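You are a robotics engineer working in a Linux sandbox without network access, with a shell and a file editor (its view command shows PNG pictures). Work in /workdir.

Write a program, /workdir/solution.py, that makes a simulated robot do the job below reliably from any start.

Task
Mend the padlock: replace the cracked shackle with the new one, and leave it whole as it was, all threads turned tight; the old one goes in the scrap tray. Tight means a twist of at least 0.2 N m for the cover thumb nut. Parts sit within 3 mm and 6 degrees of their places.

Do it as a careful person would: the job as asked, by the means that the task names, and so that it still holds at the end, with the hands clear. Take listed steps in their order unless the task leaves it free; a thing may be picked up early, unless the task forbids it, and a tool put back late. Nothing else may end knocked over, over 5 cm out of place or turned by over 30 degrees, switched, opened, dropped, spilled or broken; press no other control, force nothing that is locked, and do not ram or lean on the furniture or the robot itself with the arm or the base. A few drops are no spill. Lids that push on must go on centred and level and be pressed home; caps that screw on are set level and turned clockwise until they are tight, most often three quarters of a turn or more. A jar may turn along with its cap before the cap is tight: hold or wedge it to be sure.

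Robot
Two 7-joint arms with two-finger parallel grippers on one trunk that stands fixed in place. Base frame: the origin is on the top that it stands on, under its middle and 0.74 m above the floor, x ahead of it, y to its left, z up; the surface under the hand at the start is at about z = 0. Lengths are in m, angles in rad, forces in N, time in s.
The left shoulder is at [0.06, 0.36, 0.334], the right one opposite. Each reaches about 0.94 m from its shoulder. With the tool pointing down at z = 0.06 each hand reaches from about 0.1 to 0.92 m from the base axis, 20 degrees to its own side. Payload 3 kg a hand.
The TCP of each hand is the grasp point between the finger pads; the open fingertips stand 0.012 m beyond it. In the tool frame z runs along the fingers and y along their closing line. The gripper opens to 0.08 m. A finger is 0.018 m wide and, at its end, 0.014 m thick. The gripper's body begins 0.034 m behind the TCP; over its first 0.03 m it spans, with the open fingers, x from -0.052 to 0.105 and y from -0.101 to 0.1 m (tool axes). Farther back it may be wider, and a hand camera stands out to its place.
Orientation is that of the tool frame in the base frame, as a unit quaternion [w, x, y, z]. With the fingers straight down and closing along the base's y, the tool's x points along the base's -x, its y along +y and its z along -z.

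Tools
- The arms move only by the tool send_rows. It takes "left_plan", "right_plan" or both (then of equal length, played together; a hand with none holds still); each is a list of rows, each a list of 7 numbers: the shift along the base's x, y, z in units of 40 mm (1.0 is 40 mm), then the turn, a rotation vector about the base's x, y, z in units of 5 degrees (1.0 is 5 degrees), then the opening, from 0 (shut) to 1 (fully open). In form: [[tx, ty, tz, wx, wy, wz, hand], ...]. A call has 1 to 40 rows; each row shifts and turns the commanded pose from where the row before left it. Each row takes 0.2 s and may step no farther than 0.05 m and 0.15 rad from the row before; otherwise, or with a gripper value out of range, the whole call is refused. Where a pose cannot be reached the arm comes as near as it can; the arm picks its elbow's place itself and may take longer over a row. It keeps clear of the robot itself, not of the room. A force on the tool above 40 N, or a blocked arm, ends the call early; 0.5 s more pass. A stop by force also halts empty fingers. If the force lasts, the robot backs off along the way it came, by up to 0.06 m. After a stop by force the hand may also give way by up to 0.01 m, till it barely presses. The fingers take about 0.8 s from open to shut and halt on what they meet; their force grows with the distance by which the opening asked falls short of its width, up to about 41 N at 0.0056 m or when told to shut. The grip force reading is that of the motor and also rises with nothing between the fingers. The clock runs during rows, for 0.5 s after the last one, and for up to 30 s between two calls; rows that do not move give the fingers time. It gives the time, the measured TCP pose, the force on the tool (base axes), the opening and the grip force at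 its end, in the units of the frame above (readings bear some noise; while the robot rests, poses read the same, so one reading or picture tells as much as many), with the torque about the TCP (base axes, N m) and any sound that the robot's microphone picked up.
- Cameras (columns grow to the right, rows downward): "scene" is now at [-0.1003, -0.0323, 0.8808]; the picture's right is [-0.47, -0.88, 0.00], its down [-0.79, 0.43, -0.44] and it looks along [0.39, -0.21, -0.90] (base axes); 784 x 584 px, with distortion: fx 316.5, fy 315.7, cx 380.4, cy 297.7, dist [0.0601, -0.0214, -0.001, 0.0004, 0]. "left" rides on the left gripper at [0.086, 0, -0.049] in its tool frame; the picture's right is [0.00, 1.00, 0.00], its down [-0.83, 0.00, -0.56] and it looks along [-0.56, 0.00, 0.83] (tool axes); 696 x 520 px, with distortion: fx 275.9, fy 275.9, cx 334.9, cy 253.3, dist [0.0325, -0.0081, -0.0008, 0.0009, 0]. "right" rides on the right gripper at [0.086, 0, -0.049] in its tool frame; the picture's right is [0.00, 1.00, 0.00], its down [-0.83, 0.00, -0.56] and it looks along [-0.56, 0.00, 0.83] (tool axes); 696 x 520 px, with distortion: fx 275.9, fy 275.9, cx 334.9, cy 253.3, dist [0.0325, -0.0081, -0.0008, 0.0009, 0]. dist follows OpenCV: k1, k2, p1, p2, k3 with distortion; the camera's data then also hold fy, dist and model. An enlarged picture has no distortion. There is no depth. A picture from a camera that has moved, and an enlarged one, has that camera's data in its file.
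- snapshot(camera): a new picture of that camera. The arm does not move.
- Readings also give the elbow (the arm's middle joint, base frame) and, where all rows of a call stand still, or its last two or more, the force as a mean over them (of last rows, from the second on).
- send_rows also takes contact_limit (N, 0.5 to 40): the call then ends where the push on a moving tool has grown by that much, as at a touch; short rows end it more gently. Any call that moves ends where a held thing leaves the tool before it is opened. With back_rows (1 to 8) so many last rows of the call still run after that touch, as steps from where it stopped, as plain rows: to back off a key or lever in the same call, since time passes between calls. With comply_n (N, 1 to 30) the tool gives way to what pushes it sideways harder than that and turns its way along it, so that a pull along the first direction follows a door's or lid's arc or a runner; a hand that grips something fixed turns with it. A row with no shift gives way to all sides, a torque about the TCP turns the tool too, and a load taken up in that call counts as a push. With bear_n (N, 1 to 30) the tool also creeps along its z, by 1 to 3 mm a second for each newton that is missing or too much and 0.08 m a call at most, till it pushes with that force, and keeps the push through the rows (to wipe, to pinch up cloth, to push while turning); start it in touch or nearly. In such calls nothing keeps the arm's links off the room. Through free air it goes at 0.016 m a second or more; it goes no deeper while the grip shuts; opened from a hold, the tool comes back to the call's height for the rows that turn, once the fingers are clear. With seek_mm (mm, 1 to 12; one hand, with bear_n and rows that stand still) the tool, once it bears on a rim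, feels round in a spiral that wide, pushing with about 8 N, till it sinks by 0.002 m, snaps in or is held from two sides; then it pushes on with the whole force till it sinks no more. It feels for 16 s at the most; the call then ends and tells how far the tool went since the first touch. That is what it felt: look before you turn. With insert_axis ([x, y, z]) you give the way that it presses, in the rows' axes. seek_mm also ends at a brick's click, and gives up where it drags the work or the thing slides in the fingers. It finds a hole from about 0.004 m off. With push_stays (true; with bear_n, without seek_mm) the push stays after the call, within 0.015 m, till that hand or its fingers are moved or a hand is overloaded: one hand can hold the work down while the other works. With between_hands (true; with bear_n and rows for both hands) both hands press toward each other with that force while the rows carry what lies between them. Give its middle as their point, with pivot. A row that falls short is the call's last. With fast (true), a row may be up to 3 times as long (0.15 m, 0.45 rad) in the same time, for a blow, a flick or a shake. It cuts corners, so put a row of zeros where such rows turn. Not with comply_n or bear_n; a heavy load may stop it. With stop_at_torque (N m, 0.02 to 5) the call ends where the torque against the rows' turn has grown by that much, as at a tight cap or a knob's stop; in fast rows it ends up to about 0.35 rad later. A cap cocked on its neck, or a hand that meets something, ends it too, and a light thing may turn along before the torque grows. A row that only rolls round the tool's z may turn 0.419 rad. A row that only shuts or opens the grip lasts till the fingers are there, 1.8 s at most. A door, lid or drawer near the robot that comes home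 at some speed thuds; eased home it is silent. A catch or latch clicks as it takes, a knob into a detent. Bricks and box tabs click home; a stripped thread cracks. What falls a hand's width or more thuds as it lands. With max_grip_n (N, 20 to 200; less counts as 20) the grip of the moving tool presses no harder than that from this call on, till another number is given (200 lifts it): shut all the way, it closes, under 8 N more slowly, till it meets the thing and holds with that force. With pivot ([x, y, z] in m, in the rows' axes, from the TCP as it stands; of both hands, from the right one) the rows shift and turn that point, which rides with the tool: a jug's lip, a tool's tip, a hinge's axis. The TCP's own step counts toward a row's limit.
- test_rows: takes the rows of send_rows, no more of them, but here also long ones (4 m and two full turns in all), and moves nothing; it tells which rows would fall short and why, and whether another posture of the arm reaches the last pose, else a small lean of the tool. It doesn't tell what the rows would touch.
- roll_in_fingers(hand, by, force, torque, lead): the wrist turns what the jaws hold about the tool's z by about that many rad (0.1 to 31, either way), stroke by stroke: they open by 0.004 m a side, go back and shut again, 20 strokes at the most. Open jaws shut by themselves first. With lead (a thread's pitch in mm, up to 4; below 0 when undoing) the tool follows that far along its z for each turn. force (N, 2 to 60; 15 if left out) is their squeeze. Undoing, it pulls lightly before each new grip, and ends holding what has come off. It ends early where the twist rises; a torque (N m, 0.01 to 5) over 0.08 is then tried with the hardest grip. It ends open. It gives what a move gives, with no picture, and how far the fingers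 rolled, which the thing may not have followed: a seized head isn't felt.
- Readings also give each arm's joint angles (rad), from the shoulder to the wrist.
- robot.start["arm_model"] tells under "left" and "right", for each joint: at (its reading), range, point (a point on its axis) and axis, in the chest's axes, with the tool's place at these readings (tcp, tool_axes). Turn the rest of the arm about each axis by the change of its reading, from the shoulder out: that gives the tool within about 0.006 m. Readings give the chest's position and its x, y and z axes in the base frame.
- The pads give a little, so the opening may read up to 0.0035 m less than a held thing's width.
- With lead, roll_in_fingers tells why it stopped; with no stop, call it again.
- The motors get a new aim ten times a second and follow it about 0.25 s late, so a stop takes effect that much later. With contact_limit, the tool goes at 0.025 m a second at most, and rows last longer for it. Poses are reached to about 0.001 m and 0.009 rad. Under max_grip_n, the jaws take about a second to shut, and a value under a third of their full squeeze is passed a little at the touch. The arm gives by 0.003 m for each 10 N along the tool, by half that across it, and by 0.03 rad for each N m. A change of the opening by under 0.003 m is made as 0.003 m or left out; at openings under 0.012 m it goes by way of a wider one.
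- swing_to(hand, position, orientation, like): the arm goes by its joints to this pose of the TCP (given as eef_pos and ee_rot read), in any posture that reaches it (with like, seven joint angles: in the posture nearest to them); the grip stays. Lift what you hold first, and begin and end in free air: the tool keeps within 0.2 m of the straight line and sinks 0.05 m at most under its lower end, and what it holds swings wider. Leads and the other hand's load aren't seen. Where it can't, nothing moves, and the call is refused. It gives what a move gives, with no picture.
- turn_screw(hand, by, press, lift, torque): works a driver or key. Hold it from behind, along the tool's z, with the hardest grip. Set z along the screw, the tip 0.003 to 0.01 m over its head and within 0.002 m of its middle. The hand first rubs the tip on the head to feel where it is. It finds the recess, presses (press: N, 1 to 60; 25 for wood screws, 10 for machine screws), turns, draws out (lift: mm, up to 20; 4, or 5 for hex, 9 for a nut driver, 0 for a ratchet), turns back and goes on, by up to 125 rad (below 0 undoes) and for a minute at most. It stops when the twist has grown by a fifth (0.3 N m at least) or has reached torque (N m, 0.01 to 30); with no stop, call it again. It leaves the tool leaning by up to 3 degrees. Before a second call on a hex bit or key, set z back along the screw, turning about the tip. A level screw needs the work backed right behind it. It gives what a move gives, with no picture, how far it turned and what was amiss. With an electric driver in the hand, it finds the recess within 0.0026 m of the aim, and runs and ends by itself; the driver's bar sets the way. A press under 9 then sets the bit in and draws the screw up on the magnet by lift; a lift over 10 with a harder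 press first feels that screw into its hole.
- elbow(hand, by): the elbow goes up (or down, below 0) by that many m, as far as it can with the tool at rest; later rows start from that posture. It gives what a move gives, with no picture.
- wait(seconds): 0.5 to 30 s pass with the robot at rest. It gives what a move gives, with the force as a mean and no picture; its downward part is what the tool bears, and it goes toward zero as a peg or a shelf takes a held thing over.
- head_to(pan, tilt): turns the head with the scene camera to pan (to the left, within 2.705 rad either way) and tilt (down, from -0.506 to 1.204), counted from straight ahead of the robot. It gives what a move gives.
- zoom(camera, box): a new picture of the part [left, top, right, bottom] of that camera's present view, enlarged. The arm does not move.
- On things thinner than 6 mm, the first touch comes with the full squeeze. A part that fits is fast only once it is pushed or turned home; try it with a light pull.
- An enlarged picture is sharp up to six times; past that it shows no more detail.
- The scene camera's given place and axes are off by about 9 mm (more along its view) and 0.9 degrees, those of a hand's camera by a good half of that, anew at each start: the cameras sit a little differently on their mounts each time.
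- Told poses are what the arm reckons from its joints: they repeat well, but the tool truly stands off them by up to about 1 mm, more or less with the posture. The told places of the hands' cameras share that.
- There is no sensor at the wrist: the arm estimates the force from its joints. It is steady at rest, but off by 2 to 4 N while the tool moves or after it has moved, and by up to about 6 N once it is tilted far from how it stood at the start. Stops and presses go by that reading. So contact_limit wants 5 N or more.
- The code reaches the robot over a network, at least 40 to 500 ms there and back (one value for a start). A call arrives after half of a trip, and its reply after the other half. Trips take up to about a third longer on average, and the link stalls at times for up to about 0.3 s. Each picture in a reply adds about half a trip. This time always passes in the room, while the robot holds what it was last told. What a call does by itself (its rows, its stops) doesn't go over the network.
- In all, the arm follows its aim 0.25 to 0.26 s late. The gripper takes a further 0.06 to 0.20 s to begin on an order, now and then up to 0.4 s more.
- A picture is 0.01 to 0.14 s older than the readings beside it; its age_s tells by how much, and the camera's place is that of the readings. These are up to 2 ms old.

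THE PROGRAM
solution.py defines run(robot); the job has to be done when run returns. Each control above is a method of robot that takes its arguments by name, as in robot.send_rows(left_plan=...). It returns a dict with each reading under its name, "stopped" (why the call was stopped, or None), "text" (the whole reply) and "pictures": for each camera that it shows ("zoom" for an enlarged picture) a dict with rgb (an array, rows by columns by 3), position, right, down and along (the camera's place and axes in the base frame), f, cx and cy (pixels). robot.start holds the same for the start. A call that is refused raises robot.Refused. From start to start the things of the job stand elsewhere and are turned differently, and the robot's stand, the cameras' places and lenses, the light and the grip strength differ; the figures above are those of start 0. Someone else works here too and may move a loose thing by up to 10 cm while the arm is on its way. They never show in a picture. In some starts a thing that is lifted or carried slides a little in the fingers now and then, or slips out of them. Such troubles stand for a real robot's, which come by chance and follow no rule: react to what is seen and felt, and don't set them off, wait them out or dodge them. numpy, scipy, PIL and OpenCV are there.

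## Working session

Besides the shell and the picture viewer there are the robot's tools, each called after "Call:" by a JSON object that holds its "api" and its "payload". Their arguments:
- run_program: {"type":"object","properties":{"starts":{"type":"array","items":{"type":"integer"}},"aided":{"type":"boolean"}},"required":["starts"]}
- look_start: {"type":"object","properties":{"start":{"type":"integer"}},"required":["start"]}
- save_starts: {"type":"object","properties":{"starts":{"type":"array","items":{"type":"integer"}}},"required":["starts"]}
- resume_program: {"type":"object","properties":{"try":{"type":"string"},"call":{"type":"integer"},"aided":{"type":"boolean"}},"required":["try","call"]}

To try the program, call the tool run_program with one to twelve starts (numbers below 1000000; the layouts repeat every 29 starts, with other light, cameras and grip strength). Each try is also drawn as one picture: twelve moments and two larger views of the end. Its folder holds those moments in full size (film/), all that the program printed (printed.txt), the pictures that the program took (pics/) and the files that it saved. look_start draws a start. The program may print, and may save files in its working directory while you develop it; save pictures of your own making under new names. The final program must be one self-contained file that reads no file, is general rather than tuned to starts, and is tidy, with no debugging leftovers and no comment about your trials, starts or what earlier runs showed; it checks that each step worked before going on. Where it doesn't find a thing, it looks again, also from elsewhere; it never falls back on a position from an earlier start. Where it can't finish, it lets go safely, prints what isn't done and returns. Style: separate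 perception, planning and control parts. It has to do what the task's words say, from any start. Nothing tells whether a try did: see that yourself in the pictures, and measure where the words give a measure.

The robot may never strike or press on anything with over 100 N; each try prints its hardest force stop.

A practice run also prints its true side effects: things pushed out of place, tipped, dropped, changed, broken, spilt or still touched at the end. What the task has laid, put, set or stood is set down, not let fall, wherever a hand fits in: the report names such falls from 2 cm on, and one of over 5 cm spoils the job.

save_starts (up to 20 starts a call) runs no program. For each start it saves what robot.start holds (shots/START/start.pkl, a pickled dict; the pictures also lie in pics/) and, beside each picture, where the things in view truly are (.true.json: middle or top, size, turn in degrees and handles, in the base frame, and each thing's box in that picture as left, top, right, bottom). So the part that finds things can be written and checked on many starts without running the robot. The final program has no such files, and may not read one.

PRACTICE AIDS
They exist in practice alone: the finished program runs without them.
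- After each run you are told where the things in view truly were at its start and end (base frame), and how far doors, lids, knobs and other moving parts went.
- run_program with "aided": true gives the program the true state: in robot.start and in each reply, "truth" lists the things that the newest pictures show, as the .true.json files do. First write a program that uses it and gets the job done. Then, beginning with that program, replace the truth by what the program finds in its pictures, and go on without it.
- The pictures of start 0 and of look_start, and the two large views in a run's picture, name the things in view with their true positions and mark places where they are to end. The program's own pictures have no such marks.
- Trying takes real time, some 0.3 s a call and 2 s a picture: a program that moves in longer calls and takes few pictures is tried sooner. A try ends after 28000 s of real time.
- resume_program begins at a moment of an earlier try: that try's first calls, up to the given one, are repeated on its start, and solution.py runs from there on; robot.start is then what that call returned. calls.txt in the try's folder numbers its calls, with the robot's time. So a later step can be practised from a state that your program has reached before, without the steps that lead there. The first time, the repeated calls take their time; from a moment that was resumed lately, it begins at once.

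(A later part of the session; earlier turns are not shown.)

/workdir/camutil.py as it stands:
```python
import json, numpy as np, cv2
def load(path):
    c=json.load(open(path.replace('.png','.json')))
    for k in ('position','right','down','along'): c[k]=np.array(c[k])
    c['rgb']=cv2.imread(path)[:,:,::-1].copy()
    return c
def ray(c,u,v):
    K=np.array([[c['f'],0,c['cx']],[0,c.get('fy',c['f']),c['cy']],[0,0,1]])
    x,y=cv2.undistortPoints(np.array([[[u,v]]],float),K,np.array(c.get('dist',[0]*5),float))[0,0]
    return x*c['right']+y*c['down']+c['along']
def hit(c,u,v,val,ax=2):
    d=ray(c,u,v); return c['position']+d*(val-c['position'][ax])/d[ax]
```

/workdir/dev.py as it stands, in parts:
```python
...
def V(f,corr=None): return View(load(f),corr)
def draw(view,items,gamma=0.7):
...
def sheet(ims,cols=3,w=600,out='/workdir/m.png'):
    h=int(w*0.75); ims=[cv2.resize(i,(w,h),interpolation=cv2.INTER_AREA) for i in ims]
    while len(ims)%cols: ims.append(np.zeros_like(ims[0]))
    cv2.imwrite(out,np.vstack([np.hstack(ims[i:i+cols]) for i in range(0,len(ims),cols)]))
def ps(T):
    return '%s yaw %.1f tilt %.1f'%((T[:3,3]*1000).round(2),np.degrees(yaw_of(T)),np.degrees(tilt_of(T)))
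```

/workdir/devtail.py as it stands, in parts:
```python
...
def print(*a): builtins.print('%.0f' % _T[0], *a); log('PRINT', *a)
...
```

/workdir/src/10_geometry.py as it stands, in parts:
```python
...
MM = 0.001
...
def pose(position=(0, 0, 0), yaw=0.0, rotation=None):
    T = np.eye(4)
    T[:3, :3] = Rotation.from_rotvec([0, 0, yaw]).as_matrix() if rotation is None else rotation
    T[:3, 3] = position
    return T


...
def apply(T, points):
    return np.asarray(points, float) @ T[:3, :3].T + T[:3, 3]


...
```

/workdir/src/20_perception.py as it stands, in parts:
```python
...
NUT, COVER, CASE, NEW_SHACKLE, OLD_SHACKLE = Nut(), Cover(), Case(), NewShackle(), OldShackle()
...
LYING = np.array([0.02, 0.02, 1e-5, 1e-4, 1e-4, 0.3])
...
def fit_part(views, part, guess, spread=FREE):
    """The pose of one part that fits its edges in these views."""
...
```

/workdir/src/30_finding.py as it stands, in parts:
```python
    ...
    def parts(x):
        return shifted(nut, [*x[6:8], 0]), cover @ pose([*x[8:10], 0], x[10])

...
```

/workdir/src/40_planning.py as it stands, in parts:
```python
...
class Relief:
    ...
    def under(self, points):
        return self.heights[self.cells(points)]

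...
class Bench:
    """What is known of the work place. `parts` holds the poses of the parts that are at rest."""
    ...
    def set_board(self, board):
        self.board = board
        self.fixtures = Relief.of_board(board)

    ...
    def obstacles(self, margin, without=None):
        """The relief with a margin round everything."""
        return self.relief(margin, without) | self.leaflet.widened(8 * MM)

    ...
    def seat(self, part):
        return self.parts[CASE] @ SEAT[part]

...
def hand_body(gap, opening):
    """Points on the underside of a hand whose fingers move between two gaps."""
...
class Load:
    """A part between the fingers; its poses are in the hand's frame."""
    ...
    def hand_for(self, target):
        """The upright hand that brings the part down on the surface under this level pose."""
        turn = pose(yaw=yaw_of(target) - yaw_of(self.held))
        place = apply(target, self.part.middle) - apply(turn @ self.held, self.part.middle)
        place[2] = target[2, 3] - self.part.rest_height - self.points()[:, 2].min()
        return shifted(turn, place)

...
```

```bash
cd /workdir; awk '$1>=330 && $1<=335' runs/018_start16/log.txt | cut -c1-230; cat > /tmp/t5.py <<'E'
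import sys; sys.path.insert(0,'/workdir')
from dev import *
b=Bench(); case=pose((.1566,-.0301,.027),np.radians(.3)); b.set_board(pose((.18,-.03,0))); b.parts[CASE]=case; b.parts[NEW_SHACKLE]=b.seat(NEW_SHACKLE)
for w in (0.053,0.054,0.055,0.056):
  L=Load(COVER,pose((0.0001,0,-.0064),np.pi/2),w)
  f=apply(L.hand_for(b.seat(COVER)),hand_body(w,w+.01)); o=b.obstacles(1*MM)
  c=f[:,2]-o.under(f); i=np.argmin(c); print(w,c[i],f[i])
E
python3 /tmp/t5.py
```

```text
 330.9    . 270 r 12 {'contact_limit': 6} (253.2 -95.4 25.4) yaw 31.0 tilt 0.0 F [1.2, 0.7, 0.0] Mz 0.1 gap 0.0699 0.1 q7 22  
 330.9 sink True goal (253.5 -95.9 25.0) yaw 30.5 off [-0.3  0.5  0.4]
 332.6    . 271 r 2  (253.1 -95.5 25.4) yaw 30.9 tilt 0.3 F [1.1, 1.3, -0.6] Mz 0.12 gap 0.0559 43.9 q7 22  
 332.6    # 272 zoom {'camera': 'right', 'box': [188, 241, 479, 459]}
 332.6       TRUTH padlock cover [0.254, -0.095, 0.015] 31.0 0
 332.6 fit_leaning cover 1 views (253.6 -95.0 19.1) yaw 120.6 tilt 0.5 sup 0.95
 332.6 see_load IN HAND (0.7 0.2 -6.3) yaw 89.7 tilt 0.3 sup 0.95 | held (0.1 0.0 -6.4) yaw 90.0 tilt 0.0
 334.2    . 273 r 5 {'contact_limit': 12} (253.1 -96.0 33.2) yaw 31.0 tilt 0.5 F [-0.9, 1.5, -1.0] Mz 0.05 gap 0.0559 44.7 q7 21  
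 334.2    # 274 zoom {'camera': 'right', 'box': [188, 243, 479, 460]}
 334.2       TRUTH padlock cover [0.254, -0.096, 0.023] 31.0 1
 334.2 fit_leaning cover 1 views (253.3 -95.5 26.9) yaw 120.6 tilt 0.2 sup 0.95
 334.2 see_load IN HAND (0.5 0.3 -6.3) yaw 89.6 tilt 0.4 sup 0.95 | held (0.1 0.0 -6.4) yaw 90.0 tilt 0.0
 334.2 fit_in False
 334.2    # 275 zoom {'camera': 'right', 'box': [188, 243, 479, 460]}
 334.2 fit_leaning cover 1 views (253.3 -95.3 26.9) yaw 120.6 tilt 0.2 sup 0.95
 334.2 see_load IN HAND (0.5 0.4 -6.3) yaw 89.6 tilt 0.4 sup 0.95 | held (0.1 0.0 -6.4) yaw 90.0 tilt 0.0
 334.2 plan_places 38 ['(242.8 54.1 19.0) yaw 60.0', '(248.7 60.0 19.0) yaw 120.0', '(236.9 60.0 19.0) yaw 150.0']
0.053 0.00239999929964543 [ 0.18305199 -0.02086137  0.0294    ]
0.054 0.00239999929964543 [ 0.18355198 -0.02085875  0.0294    ]
0.055 0.00239999929964543 [ 0.18405198 -0.02085614  0.0294    ]
0.056 0.00239999929964543 [ 0.18455197 -0.02085352  0.0294    ]
```

```bash
cd /workdir; cat runs/018_start19/printed.txt; grep -n "PRINT\|fit_in\|force\|overload" runs/018_start19/log.txt | cut -c1-260 | head -40; echo; cat runs/018_start2/printed.txt;  awk '$1>=360 && $1<=395' runs/018_start2/log.txt | grep -v "^ *[0-9.]*    [.]" | cut -c1-230 
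```

```text
504 Stopping: the cover did not get to its place.
506 Not done: put the cover on; screw the thumb nut on tight; take the hands away.
174: 193.5    . 145 l 9 {'contact_limit': 6} (200.5 54.2 25.9) yaw -0.0 tilt 0.3 F [0.3, 1.9, 0.7] Mz 0.02 gap 0.025 40.3 q7 36 stopped in row 9 (left hand): the force on the tool changed by as much as was asked; the commanded pose now lies on the row's line, 
217: 220.4    . 170 l 10 {'contact_limit': 6} (253.9 89.3 26.0) yaw -30.2 tilt 0.1 F [2.3, 2.3, 0.5] Mz 0.02 gap 0.0554 40.1 q7 -11 stopped in row 10 (left hand): the force on the tool changed by as much as was asked; the commanded pose now lies on the row's l
252: 247.7    . 194 l 9 {'contact_limit': 6} (177.9 -218.2 29.4) yaw -90.0 tilt 0.3 F [0.9, 0.0, 3.0] Mz 0.0 gap 0.053 40.1 q7 -22 stopped in row 9 (left hand): the force on the tool changed by as much as was asked; the commanded pose now lies on the row's lin
305: 281.1 fit_in False
357: 311.3    . 263 r 14 {'contact_limit': 6} (199.1 -30.3 30.1) yaw -0.3 tilt 0.3 F [1.1, -0.2, -0.4] Mz -0.18 gap 0.053 40.1 q7 78 stopped in row 14 (right hand): the force on the tool changed by as much as was asked; the commanded pose now lies on the row's
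362: 315.0 fit_in True
402: 333.4    . 287 r 13 {'contact_limit': 6} (200.0 -30.9 30.5) yaw -0.8 tilt 0.3 F [0.5, -1.6, 0.0] Mz -0.02 gap 0.053 39.5 q7 79 stopped in row 13 (right hand): the force on the tool changed by as much as was asked; the commanded pose now lies on the row's 
407: 336.9 fit_in True
440: 350.7 fit_in False
453: 358.4    . 315 r 9 {'contact_limit': 6} (254.2 89.3 24.4) yaw -30.1 tilt 0.2 F [0.5, -0.6, -2.4] Mz 0.02 gap 0.0556 39.5 q7 101 stopped in row 9 (right hand): the force on the tool changed by as much as was asked; the commanded pose now lies on the row's 
480: 369.7 fit_in False
493: 377.1    . 336 r 9 {'contact_limit': 6} (254.3 88.9 26.3) yaw -30.1 tilt 0.3 F [0.5, -0.9, -2.6] Mz -0.02 gap 0.0554 40.0 q7 100 stopped in row 9 (right hand): the force on the tool changed by as much as was asked; the commanded pose now lies on the row's
522: 389.9 fit_in False
532: 395.1    . 356 r 9 {'contact_limit': 6} (254.8 89.3 26.6) yaw -30.1 tilt 0.4 F [0.8, -0.3, -2.2] Mz 0.04 gap 0.0554 39.8 q7 100 stopped in row 9 (right hand): the force on the tool changed by as much as was asked; the commanded pose now lies on the row's 
562: 409.2 fit_in False
575: 416.3    . 380 r 9 {'contact_limit': 6} (253.5 89.4 25.5) yaw -30.1 tilt 0.3 F [1.0, -1.3, -3.6] Mz -0.02 gap 0.0556 40.0 q7 100 stopped in row 9 (right hand): the force on the tool changed by as much as was asked; the commanded pose now lies on the row's
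605: 429.9 fit_in False
619: 437.1    . 404 r 9 {'contact_limit': 6} (253.7 89.9 24.4) yaw -30.1 tilt 0.1 F [-0.2, -0.9, -2.7] Mz -0.09 gap 0.0556 40.2 q7 100 stopped in row 9 (right hand): the force on the tool changed by as much as was asked; the commanded pose now lies on the row'
649: 450.8 fit_in False
662: 458.4    . 428 r 10 {'contact_limit': 6} (254.2 89.0 25.4) yaw -30.2 tilt 0.2 F [0.0, -1.6, -3.8] Mz -0.07 gap 0.0554 39.9 q7 100 stopped in row 10 (right hand): the force on the tool passed its limit at 40 N (the readings are from after the stop); the co
692: 471.7 fit_in False
705: 479.4    . 452 r 9 {'contact_limit': 6} (253.5 89.8 24.4) yaw -29.8 tilt 0.2 F [0.5, -1.0, -1.8] Mz 0.0 gap 0.0556 39.7 q7 100 stopped in row 9 (right hand): the force on the tool changed by as much as was asked; the commanded pose now lies on the row's l
735: 493.3 fit_in False
748: 500.5    . 476 r 9 {'contact_limit': 6} (254.4 89.8 24.1) yaw -30.0 tilt 0.6 F [0.2, 1.2, -2.0] Mz 0.05 gap 0.0556 39.9 q7 99 stopped in row 9 (right hand): the force on the tool changed by as much as was asked; the commanded pose now lies on the row's li
759: 504.2 PRINT Stopping: the cover did not get to its place.
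762: 506.1 PRINT Not done: put the cover on; screw the thumb nut on tight; take the hands away.

371 Trying again: the thumb nut is no longer where it was.
376 Trying again: the thumb nut is no longer where it was.
381 Trying again: the thumb nut is no longer where it was.
386 Trying again: the thumb nut is no longer where it was.
551 The thumb nut is down and bore 0.48 N m.
558 The padlock is mended.
 364.0 sink True goal (158.1 -31.3 38.3) yaw 89.6 off [-0.1 -0.2  2.2]
 366.2 fit_in True
 367.6    # 310 zoom {'camera': 'right', 'box': [138, 0, 551, 308]}
 367.6       TRUTH padlock cover [0.158, -0.03, 0.031] -90.0 0
 367.6 fit_leaning cover 1 views (159.0 -30.6 34.4) yaw -0.6 tilt 1.7 sup 0.97
 367.6 recognise cover -> (158.9 -30.9 35.0) yaw -0.5 tilt 0.0 sup 0.96 flat 
 367.6 locate === cover (158.9 -30.9 35.0) yaw -0.5 tilt 0.0 sup 0.96 flat
 369.4    # 313 zoom {'camera': 'right', 'box': [217, 75, 470, 264]}
 369.4 fit_leaning thumb nut 1 views (153.8 57.7 26.1) yaw 0.0 tilt 1.4 sup 0.78
 369.4 recognise thumb nut -> (153.8 58.3 24.0) yaw 0.0 tilt 0.0 sup 0.69 flat 
 369.4 locate === thumb nut (153.8 58.3 24.0) yaw 0.0 tilt 0.0 sup 0.69 flat
 369.4 plan_grips thumb nut ['[0 0 0] w26 0.00 (153.8 58.3 26.5) yaw 90.0', '[0 0 0] w26 0.00 (153.8 58.3 26.5) yaw 75.0', '[0 0 0] w26 0.00 (153.8 58.3 26.5) yaw 105.0']
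 370.9    # 316 zoom {'camera': 'right', 'box': [281, 239, 404, 331]}
 370.9 fit_leaning thumb nut 2 views (153.9 57.9 25.4) yaw 0.0 tilt 0.7 sup 0.79
 370.9 recognise thumb nut -> None 
 370.9 PRINT Trying again: the thumb nut is no longer where it was.
 374.4    # 321 zoom {'camera': 'right', 'box': [219, 79, 469, 266]}
 374.4 fit_leaning thumb nut 1 views (153.8 58.1 25.7) yaw 0.1 tilt 2.4 sup 0.71
 374.4 recognise thumb nut -> (153.7 58.5 24.0) yaw 0.1 tilt 0.0 sup 0.63 flat 
 374.4 locate === thumb nut (153.7 58.5 24.0) yaw 0.1 tilt 0.0 sup 0.63 flat
 374.4 plan_grips thumb nut ['[0 0 0] w26 0.00 (153.7 58.5 26.5) yaw 90.1', '[0 0 0] w26 0.00 (153.7 58.5 26.5) yaw 105.1', '[0 0 0] w26 0.00 (153.7 58.5 26.5) yaw 75.1']
 376.0    # 324 zoom {'camera': 'right', 'box': [280, 238, 404, 330]}
 376.0 fit_leaning thumb nut 2 views (154.3 57.8 25.3) yaw 0.1 tilt 0.6 sup 0.63
 376.0 recognise thumb nut -> None 
 376.0 PRINT Trying again: the thumb nut is no longer where it was.
 379.3    # 329 zoom {'camera': 'right', 'box': [216, 74, 469, 263]}
 379.3 fit_leaning thumb nut 1 views (153.6 58.0 25.8) yaw 0.1 tilt 3.1 sup 0.77
 379.3 recognise thumb nut -> (153.6 58.0 25.8) yaw 0.1 tilt 3.1 sup 0.77 
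 379.3 locate === thumb nut (153.6 58.0 25.8) yaw 0.1 tilt 3.1 sup 0.77
 379.3 plan_grips thumb nut ['[0 0 0] w26 0.00 (153.6 58.0 27.7) yaw 90.1', '[0 0 0] w26 0.00 (153.6 58.0 27.9) yaw 105.1', '[0 0 0] w26 0.00 (153.6 58.0 27.6) yaw 75.1']
 380.8    # 332 zoom {'camera': 'right', 'box': [282, 241, 405, 333]}
 380.8 fit_leaning thumb nut 2 views (154.2 57.3 26.0) yaw 0.1 tilt 0.2 sup 0.51
 380.8 recognise thumb nut -> None 
 380.8 PRINT Trying again: the thumb nut is no longer where it was.
 384.4    # 337 zoom {'camera': 'right', 'box': [217, 78, 467, 265]}
 384.4 fit_leaning thumb nut 1 views (153.6 57.9 26.4) yaw 0.1 tilt 2.0 sup 0.76
 384.4 recognise thumb nut -> (153.7 58.4 24.0) yaw 0.1 tilt 0.0 sup 0.66 flat 
 384.4 locate === thumb nut (153.7 58.4 24.0) yaw 0.1 tilt 0.0 sup 0.66 flat
 384.4 plan_grips thumb nut ['[0 0 0] w26 0.00 (153.7 58.4 26.5) yaw 90.1', '[0 0 0] w26 0.00 (153.7 58.4 26.5) yaw 75.1', '[0 0 0] w26 0.00 (153.7 58.4 26.5) yaw 105.1']
 385.9    # 340 zoom {'camera': 'right', 'box': [281, 239, 403, 330]}
 385.9 fit_leaning thumb nut 2 views (153.9 58.2 25.0) yaw 0.1 tilt 1.4 sup 0.66
 385.9 recognise thumb nut -> None 
 385.9 PRINT Trying again: the thumb nut is no longer where it was.
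 389.4    # 345 zoom {'camera': 'right', 'box': [215, 77, 466, 265]}
 389.4 fit_leaning thumb nut 1 views (153.7 58.2 25.9) yaw 0.2 tilt 3.9 sup 0.80
 389.4 recognise thumb nut -> (153.7 58.2 25.9) yaw 0.2 tilt 3.9 sup 0.80 
 389.4 locate === thumb nut (153.7 58.2 25.9) yaw 0.2 tilt 3.9 sup 0.80
 389.4 plan_grips thumb nut ['[0 0 0] w26 0.00 (153.7 58.2 27.8) yaw 90.2', '[0 0 0] w26 0.00 (153.7 58.2 27.6) yaw 75.2', '[0 0 0] w26 0.00 (153.7 58.2 28.0) yaw 105.2']
 390.9    # 348 zoom {'camera': 'right', 'box': [283, 240, 406, 332]}
 390.9 fit_leaning thumb nut 2 views (153.9 58.3 25.1) yaw 0.1 tilt 0.9 sup 0.70
 390.9 recognise thumb nut -> (153.9 59.0 24.0) yaw 0.1 tilt 0.0 sup 0.68 flat 
```

```bash
cd /workdir; ls runs/018_start2/ runs/018_start2/pics | head -30; ls runs/018_start2/pics | grep -c png; ls runs/018_start2/pics | grep "^31[0-9]"; cat runs/018_start2/calls.txt | sed -n 308,318p
```

```text
runs/018_start2/:
calls.txt
corr.pkl
film
film.png
log.txt
pics
printed.txt
solution.py

runs/018_start2/pics:
000_left.json
000_left.png
000_right.json
000_right.png
000_scene.json
000_scene.png
005_scene.json
005_scene.png
006_scene.json
006_scene.png
007_zoom.json
007_zoom.png
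008_zoom.json
008_zoom.png
013_zoom.json
013_zoom.png
017_zoom.json
017_zoom.png
020_zoom.json
82
310_zoom.json
310_zoom.png
308 366.3 s test_rows
309 367.6 s send_rows
310 367.7 s zoom
311 368.0 s test_rows
312 369.4 s send_rows
313 369.4 s zoom
314 369.7 s test_rows
315 370.9 s send_rows
316 370.9 s zoom
317 372.2 s send_rows
318 373.2 s send_rows
```

```bash
cd /workdir; ls runs/018_start2/pics | grep png | tr '\n' ' '; cat > /tmp/t6.py <<'E'
import sys,pickle; sys.path.insert(0,'/workdir')
from dev import *
d='/workdir/runs/018_start2/'; C=pickle.load(open(d+'corr.pkl','rb'))
import os
ims=[]
for n in (310,313,316,329,332):
    f=d+'pics/%03d_zoom.png'%n
    if not os.path.exists(f): print('no',n); continue
    v=V(f,C[n][0]); fit=fit_part([v],NUT,pose((.1538,.058,.024)),LYING); print(n,ps(fit.pose),fit.support)
    ims.append(draw(v,[(NUT,fit.pose)],1.0))
sheet(ims,3)
E
python3 /tmp/t6.py
```

```text
000_left.png 000_right.png 000_scene.png 005_scene.png 006_scene.png 007_zoom.png 008_zoom.png 013_zoom.png 017_zoom.png 020_zoom.png 023_zoom.png 027_zoom.png 031_zoom.png 034_zoom.png 038_zoom.png 043_scene.png 048_zoom.png 052_zoom.png 055_zoom.png 058_zoom.png 062_zoom.png 066_zoom.png 069_zoom.png 073_zoom.png 077_zoom.png 146_zoom.png 150_zoom.png 160_zoom.png 162_zoom.png 166_zoom.png 175_zoom.png 179_zoom.png 182_zoom.png 186_zoom.png 189_zoom.png 192_zoom.png 198_zoom.png 202_zoom.png 205_zoom.png 211_zoom.png 239_zoom.png 243_scene.png 263_zoom.png 266_zoom.png 271_zoom.png 273_zoom.png 276_zoom.png 279_zoom.png 280_zoom.png 284_zoom.png 293_zoom.png 297_zoom.png 302_zoom.png 304_zoom.png 307_zoom.png 310_zoom.png 321_zoom.png 324_zoom.png 327_zoom.png 334_zoom.png 336_zoom.png 339_zoom.png 342_zoom.png 348_zoom.png 351_zoom.png 354_zoom.png 360_zoom.png 363_zoom.png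 368_zoom.png 371_zoom.png 376_zoom.png 379_zoom.png 384_zoom.png 387_zoom.png 394_zoom.png 396_zoom.png 399_zoom.png 402_zoom.png 414_zoom.png 417_zoom.png 501_zoom.png 504_zoom.png 310 [153.8  58.   24. ] yaw 0.0 tilt 0.0 0.0
no 313
no 316
no 329
no 332
```

```bash
cd /workdir; grep "zoom\|snapshot\|head_to" runs/018_start2/calls.txt | awk '{printf "%s ",$1}'; echo; grep -c "zoom\|snapshot\|head_to" runs/018_start2/calls.txt; grep "#" runs/018_start2/log.txt | awk '{printf "%s ",$3}'; echo; tail -2 runs/018_start2/calls.txt; cat runs/018_start2/pics/321_zoom.json | head -c 600
```

```text
3 4 5 6 7 11 14 17 20 23 26 29 32 36 40 43 46 49 52 55 58 61 64 121 124 133 135 138 147 150 153 157 159 162 168 171 174 180 206 210 230 233 237 239 242 245 246 249 258 261 266 268 271 274 284 287 290 296 298 301 304 310 313 316 321 324 329 332 337 340 345 348 354 356 359 362 373 376 455 458 
80
3 4 5 6 7 11 14 17 20 23 26 29 32 36 40 43 46 49 52 55 58 61 64 121 124 133 135 138 147 150 153 157 159 162 168 171 174 180 206 210 230 233 237 239 242 245 246 249 258 261 266 268 271 274 284 287 290 296 298 301 304 310 313 316 321 324 329 332 337 340 345 348 354 356 359 362 373 376 455 458 
460 553.1 s send_rows
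461 557.6 s send_rows
{"position": [0.1436, -0.0297, 0.1389], "right": [0.0018, 1.0, 0.0001], "down": [0.8295, -0.0014, 0.5586], "along": [0.5586, -0.0009, -0.8295], "f": 463.0, "cx": 333.1, "cy": 415.4, "age_s": 0.095}
```

```bash
cd /workdir; cat >> dev.py <<'E'
import pickle as _pk, os as _os
def RV(d,n):
    """view of call n in a try's folder"""
    d='/workdir/runs/'+d+'/'
    calls=[int(l.split()[0]) for l in open(d+'calls.txt') if l.split()[-1] in ('zoom','snapshot')]
    fs=sorted((f for f in _os.listdir(d+'pics') if f.endswith('png') and not f.startswith('000')),key=lambda f:int(f.split('_')[0]))
    assert len(calls)==len(fs),(len(calls),len(fs))
    C=_pk.load(open(d+'corr.pkl','rb'))
    v=V(d+'pics/'+fs[calls.index(n)],C[n][0] if n in C else None); v.hand=C[n][1] if n in C else None
    return v
E
cat > /tmp/t6.py <<'E'
import sys,pickle; sys.path.insert(0,'/workdir')
from dev import *
ims=[]
for n in (313,316,324,332,354,135):
    v=RV('018_start2',n); g=pose((.1538,.058,.024)) if n not in(354,135) else v.hand@pose((0,0,-.0025)); fit=fit_part([v],NUT,g,LYING); print(n,ps(fit.pose),fit.support)
    ims.append(draw(v,[(NUT,fit.pose)],1.0))
sheet(ims,3)
E
python3 /tmp/t6.py
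```

```text
313 [153.79  58.27  24.  ] yaw -0.0 tilt 0.0 0.6914893617021277
316 [153.74  59.13  24.  ] yaw -0.0 tilt 0.0 1.0
324 [154.12  58.96  24.  ] yaw -0.0 tilt 0.0 0.925531914893617
332 [153.93  59.06  24.  ] yaw -0.0 tilt 0.0 1.0
354 [155.85  59.75  24.2 ] yaw 89.6 tilt 0.2 0.6914893617021277
135 [147.05 -30.83  63.1 ] yaw -1.0 tilt 0.4 0.8297872340425532
```

View /workdir/m.png

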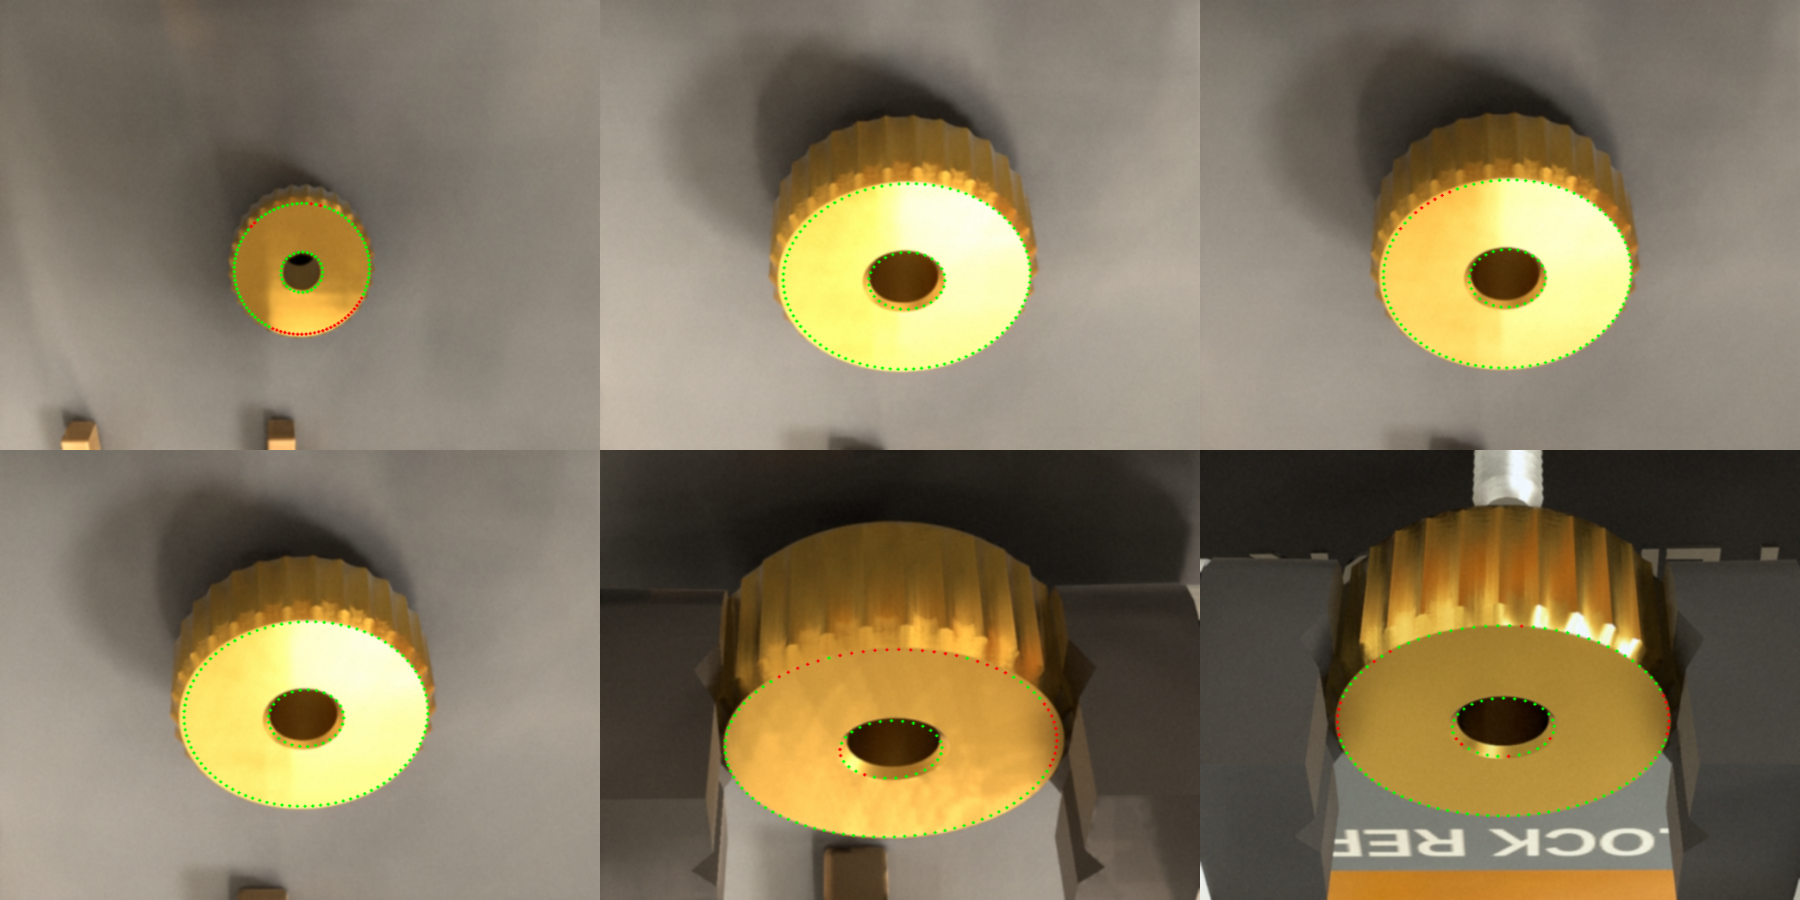

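```bash
cd /workdir; awk '$1>=250 && $1<=340' runs/018_start19/log.txt | grep -v "^ *[0-9.]*    [.#]" | cut -c1-200 
```

```text
 253.8       TRUTH cracked shackle [0.178, -0.203, 0.02] 180.0 0
 253.8 fit_leaning cracked shackle 1 views (177.6 -219.1 21.2) yaw -90.1 tilt 1.3 sup 0.91
 253.8 recognise cracked shackle -> (177.8 -219.5 20.0) yaw -90.5 tilt 0.0 sup 0.91 flat spot 0.263
 253.8 locate === cracked shackle (177.8 -219.5 20.0) yaw -90.5 tilt 0.0 sup 0.91 flat
 269.3 fit_leaning new shackle 1 views (170.0 122.7 21.5) yaw -19.1 tilt 13.8 sup 0.98
 269.3 recognise new shackle -> (170.0 122.7 21.5) yaw -19.1 tilt 13.8 sup 0.98 spot 0.021
 269.3 locate === new shackle (170.0 122.7 21.5) yaw -19.1 tilt 13.8 sup 0.98
 269.3 plan_grips new shackle ['[-13.   0.   0.] w54 1.08 (158.0 126.9 32.0) yaw -18.1', '[-26.   0.   0.] w54 1.40 (146.1 131.0 34.1) yaw -18.1', '[-13.   0.   0.] w54 1.48 (158.0 126.9 32.0) yaw 161
 272.1 fit_leaning new shackle 2 views (170.2 122.7 21.4) yaw -19.1 tilt 14.1 sup 0.79
 272.1 recognise new shackle -> (170.2 122.7 21.4) yaw -19.1 tilt 14.1 sup 0.79 spot 0.018
 277.9 sink True goal (158.3 126.8 32.0) yaw -18.0 off [-0.4  0.2 -0.7]
 279.2       TRUTH new shackle [0.156, 0.128, 0.025] -106.0 14
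 279.2 fit_leaning new shackle 1 views (173.6 121.1 19.6) yaw -18.9 tilt 13.3 sup 0.73
 279.2 see_load IN HAND (16.5 -0.7 -12.0) yaw -1.1 tilt 13.2 sup 0.73 | held (12.8 -0.2 -10.3) yaw -1.1 tilt 14.1
 281.1       TRUTH new shackle [0.156, 0.128, 0.033] -106.0 14
 281.1 fit_leaning new shackle 1 views (173.3 120.3 27.9) yaw -16.9 tilt 13.1 sup 0.76
 281.1 see_load IN HAND (16.4 -1.8 -11.7) yaw 0.9 tilt 12.9 sup 0.76 | held (12.8 -0.2 -10.3) yaw -1.1 tilt 14.1
 281.1 fit_in False
 281.1 fit_leaning new shackle 1 views (173.1 120.6 27.9) yaw -16.7 tilt 13.1 sup 0.76
 281.1 see_load IN HAND (16.1 -1.6 -11.7) yaw 1.1 tilt 12.9 sup 0.76 | held (12.7 -1.5 -10.0) yaw 0.9 tilt 13.9
 281.1 plan_places 39 ['(197.0 130.4 24.0) yaw -0.0', '(163.0 130.5 24.0) yaw 180.0', '(132.4 63.1 16.0) yaw -30.0']
 284.5       TRUTH new shackle [0.183, 0.132, 0.047] -90.0 14
 284.5 fit_leaning new shackle 1 views (199.2 131.1 42.2) yaw -2.2 tilt 13.2 sup 0.57
 284.5 see_load IN HAND (14.8 -0.5 -11.1) yaw -1.0 tilt 13.4 sup 0.57 | held (12.7 -1.5 -10.0) yaw 0.9 tilt 13.9
 289.4 sink True goal (185.4 130.3 35.6) yaw 1.0 off [0.1 0.6 1.3]
 292.9       TRUTH new shackle [0.182, 0.131, 0.024] -89.0 0
 292.9 fit_leaning new shackle 1 views (197.4 130.3 24.5) yaw 0.6 tilt 3.4 sup 0.98
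 292.9 recognise new shackle -> (197.5 130.1 24.0) yaw 0.6 tilt 0.0 sup 0.97 flat spot 0.022
 292.9 locate === new shackle (197.5 130.1 24.0) yaw 0.6 tilt 0.0 sup 0.97 flat
 292.9 plan_grips new shackle ['[-1.  0.  0.] w54 0.00 (196.5 130.1 32.5) yaw 0.6', '[-1.  0.  0.] w54 0.40 (196.5 130.1 32.5) yaw -179.4', '[-13.   0.   0.] w54 1.00 (184.5 129.9 32.5) yaw 0.6']
 294.1 fit_leaning new shackle 2 views (197.4 130.3 24.7) yaw 0.6 tilt 0.2 sup 0.91
 294.1 recognise new shackle -> (197.6 130.3 24.0) yaw 0.5 tilt 0.0 sup 0.92 flat spot 0.040
 299.6 sink True goal (196.6 130.3 32.5) yaw 0.5 off [0.1 0.7 0.8]
 300.9       TRUTH new shackle [0.182, 0.13, 0.024] -89.0 0
 300.9 fit_leaning new shackle 1 views (197.7 129.2 24.3) yaw 0.4 tilt 0.5 sup 0.74
 300.9 see_load IN HAND (0.9 -0.8 -9.0) yaw -0.2 tilt 0.5 sup 0.74 | held (0.8 0.0 -9.3) yaw 0.0 tilt 0.0
 302.8       TRUTH new shackle [0.182, 0.13, 0.032] -89.0 0
 302.8 fit_leaning new shackle 1 views (198.0 130.2 32.1) yaw 1.2 tilt 1.5 sup 0.72
 302.8 see_load IN HAND (1.0 -0.1 -8.5) yaw 0.5 tilt 1.5 sup 0.72 | held (0.8 0.0 -9.3) yaw 0.0 tilt 0.0
 306.1       TRUTH new shackle [0.204, -0.029, 0.045] -90.0 0
 306.1 measure_lock True (156.8 -30.5 27.0) yaw -0.2 tilt 0.0
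 307.4       TRUTH new shackle [0.184, -0.03, 0.039] -90.0 0
 307.4 fit_leaning new shackle 1 views (199.5 -31.2 39.2) yaw -0.4 tilt 0.6 sup 0.68
 307.4 see_load IN HAND (0.8 -0.9 -8.7) yaw -0.2 tilt 0.4 sup 0.68 | held (0.8 0.0 -9.3) yaw 0.0 tilt 0.0
 311.3 sink True goal (198.7 -30.6 28.3) yaw -0.2 off [0.4 0.3 1.8]
 315.0 fit_in True
 316.4       TRUTH new shackle [0.183, -0.03, 0.021] -90.0 0
 316.4       TRUTH padlock case [0.158, -0.03, 0.028] -90.0 0
 316.4 measure_lock True (156.5 -30.8 27.0) yaw -0.1 tilt 0.0
 316.4 fit_leaning new shackle 1 views (198.6 -31.8 20.1) yaw -0.7 tilt 3.9 sup 0.70
 316.4 recognise new shackle -> (198.6 -31.8 20.1) yaw -0.7 tilt 3.9 sup 0.70 spot 0.042
 316.4 locate === new shackle (198.6 -31.8 20.1) yaw -0.7 tilt 3.9 sup 0.70
 316.4 plan_grips new shackle ['[-1.  0.  0.] w54 0.09 (197.6 -31.8 29.0) yaw -0.6', '[-1.  0.  0.] w54 0.49 (197.6 -31.8 29.0) yaw 179.4', '[ 14. -17.   0.] w10 2.50 (212.5 -48.8 29.2) yaw 39.3']
 317.7 measure_lock True (156.5 -30.5 27.0) yaw -0.1 tilt 0.0
 317.7 fit_leaning new shackle 2 views (198.0 -31.5 21.4) yaw -0.1 tilt 1.2 sup 0.48
 317.7 recognise new shackle -> (198.5 -31.3 21.0) yaw 1.0 tilt 0.0 sup 0.64 flat spot 0.062
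 323.6 sink True goal (197.5 -31.3 29.5) yaw 1.0 off [0.1 0.3 0.4]
 324.9       TRUTH new shackle [0.183, -0.031, 0.021] -91.0 0
 324.9       TRUTH padlock case [0.158, -0.03, 0.028] -91.0 0
 324.9 fit_leaning new shackle 1 views (199.1 -31.7 20.4) yaw -0.8 tilt 1.5 sup 0.57
 324.9 see_load IN HAND (1.5 -0.4 -9.8) yaw -1.3 tilt 1.3 sup 0.57 | held (0.9 0.0 -9.2) yaw 0.0 tilt 0.0
 326.6       TRUTH new shackle [0.182, -0.031, 0.029] -90.0 0
 326.6 fit_leaning new shackle 1 views (197.1 -32.5 29.7) yaw -0.7 tilt 0.6 sup 0.71
 326.6 see_load IN HAND (-0.2 -1.1 -8.4) yaw -1.3 tilt 0.2 sup 0.71 | held (0.9 0.0 -9.2) yaw 0.0 tilt 0.0
 328.5       TRUTH new shackle [0.203, -0.03, 0.043] -91.0 0
 328.5 measure_lock True (156.6 -31.0 27.0) yaw -0.6 tilt 0.0
 329.9       TRUTH new shackle [0.185, -0.03, 0.037] -91.0 0
 329.9 fit_leaning new shackle 1 views (200.2 -31.7 37.4) yaw -1.5 tilt 0.5 sup 0.69
 329.9 see_load IN HAND (0.1 -0.9 -8.6) yaw -1.0 tilt 0.3 sup 0.69 | held (-0.8 -0.6 -7.8) yaw -0.0 tilt 1.4
 333.4 sink True goal (200.1 -30.8 27.3) yaw -0.5 off [-0.1 -0.1  3.2]
 336.9 fit_in True
 338.3       TRUTH new shackle [0.183, -0.031, 0.021] -91.0 0
 338.3 measure_lock True (156.7 -31.4 27.0) yaw -0.6 tilt 0.0
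 338.3 fit_leaning new shackle 1 views (198.4 -32.2 20.2) yaw -1.2 tilt 4.2 sup 0.70
 338.3 recognise new shackle -> (198.5 -32.2 21.0) yaw 0.0 tilt 0.0 sup 0.68 flat spot 0.058
 338.3 locate === new shackle (198.5 -32.2 21.0) yaw 0.0 tilt 0.0 sup 0.68 flat
```

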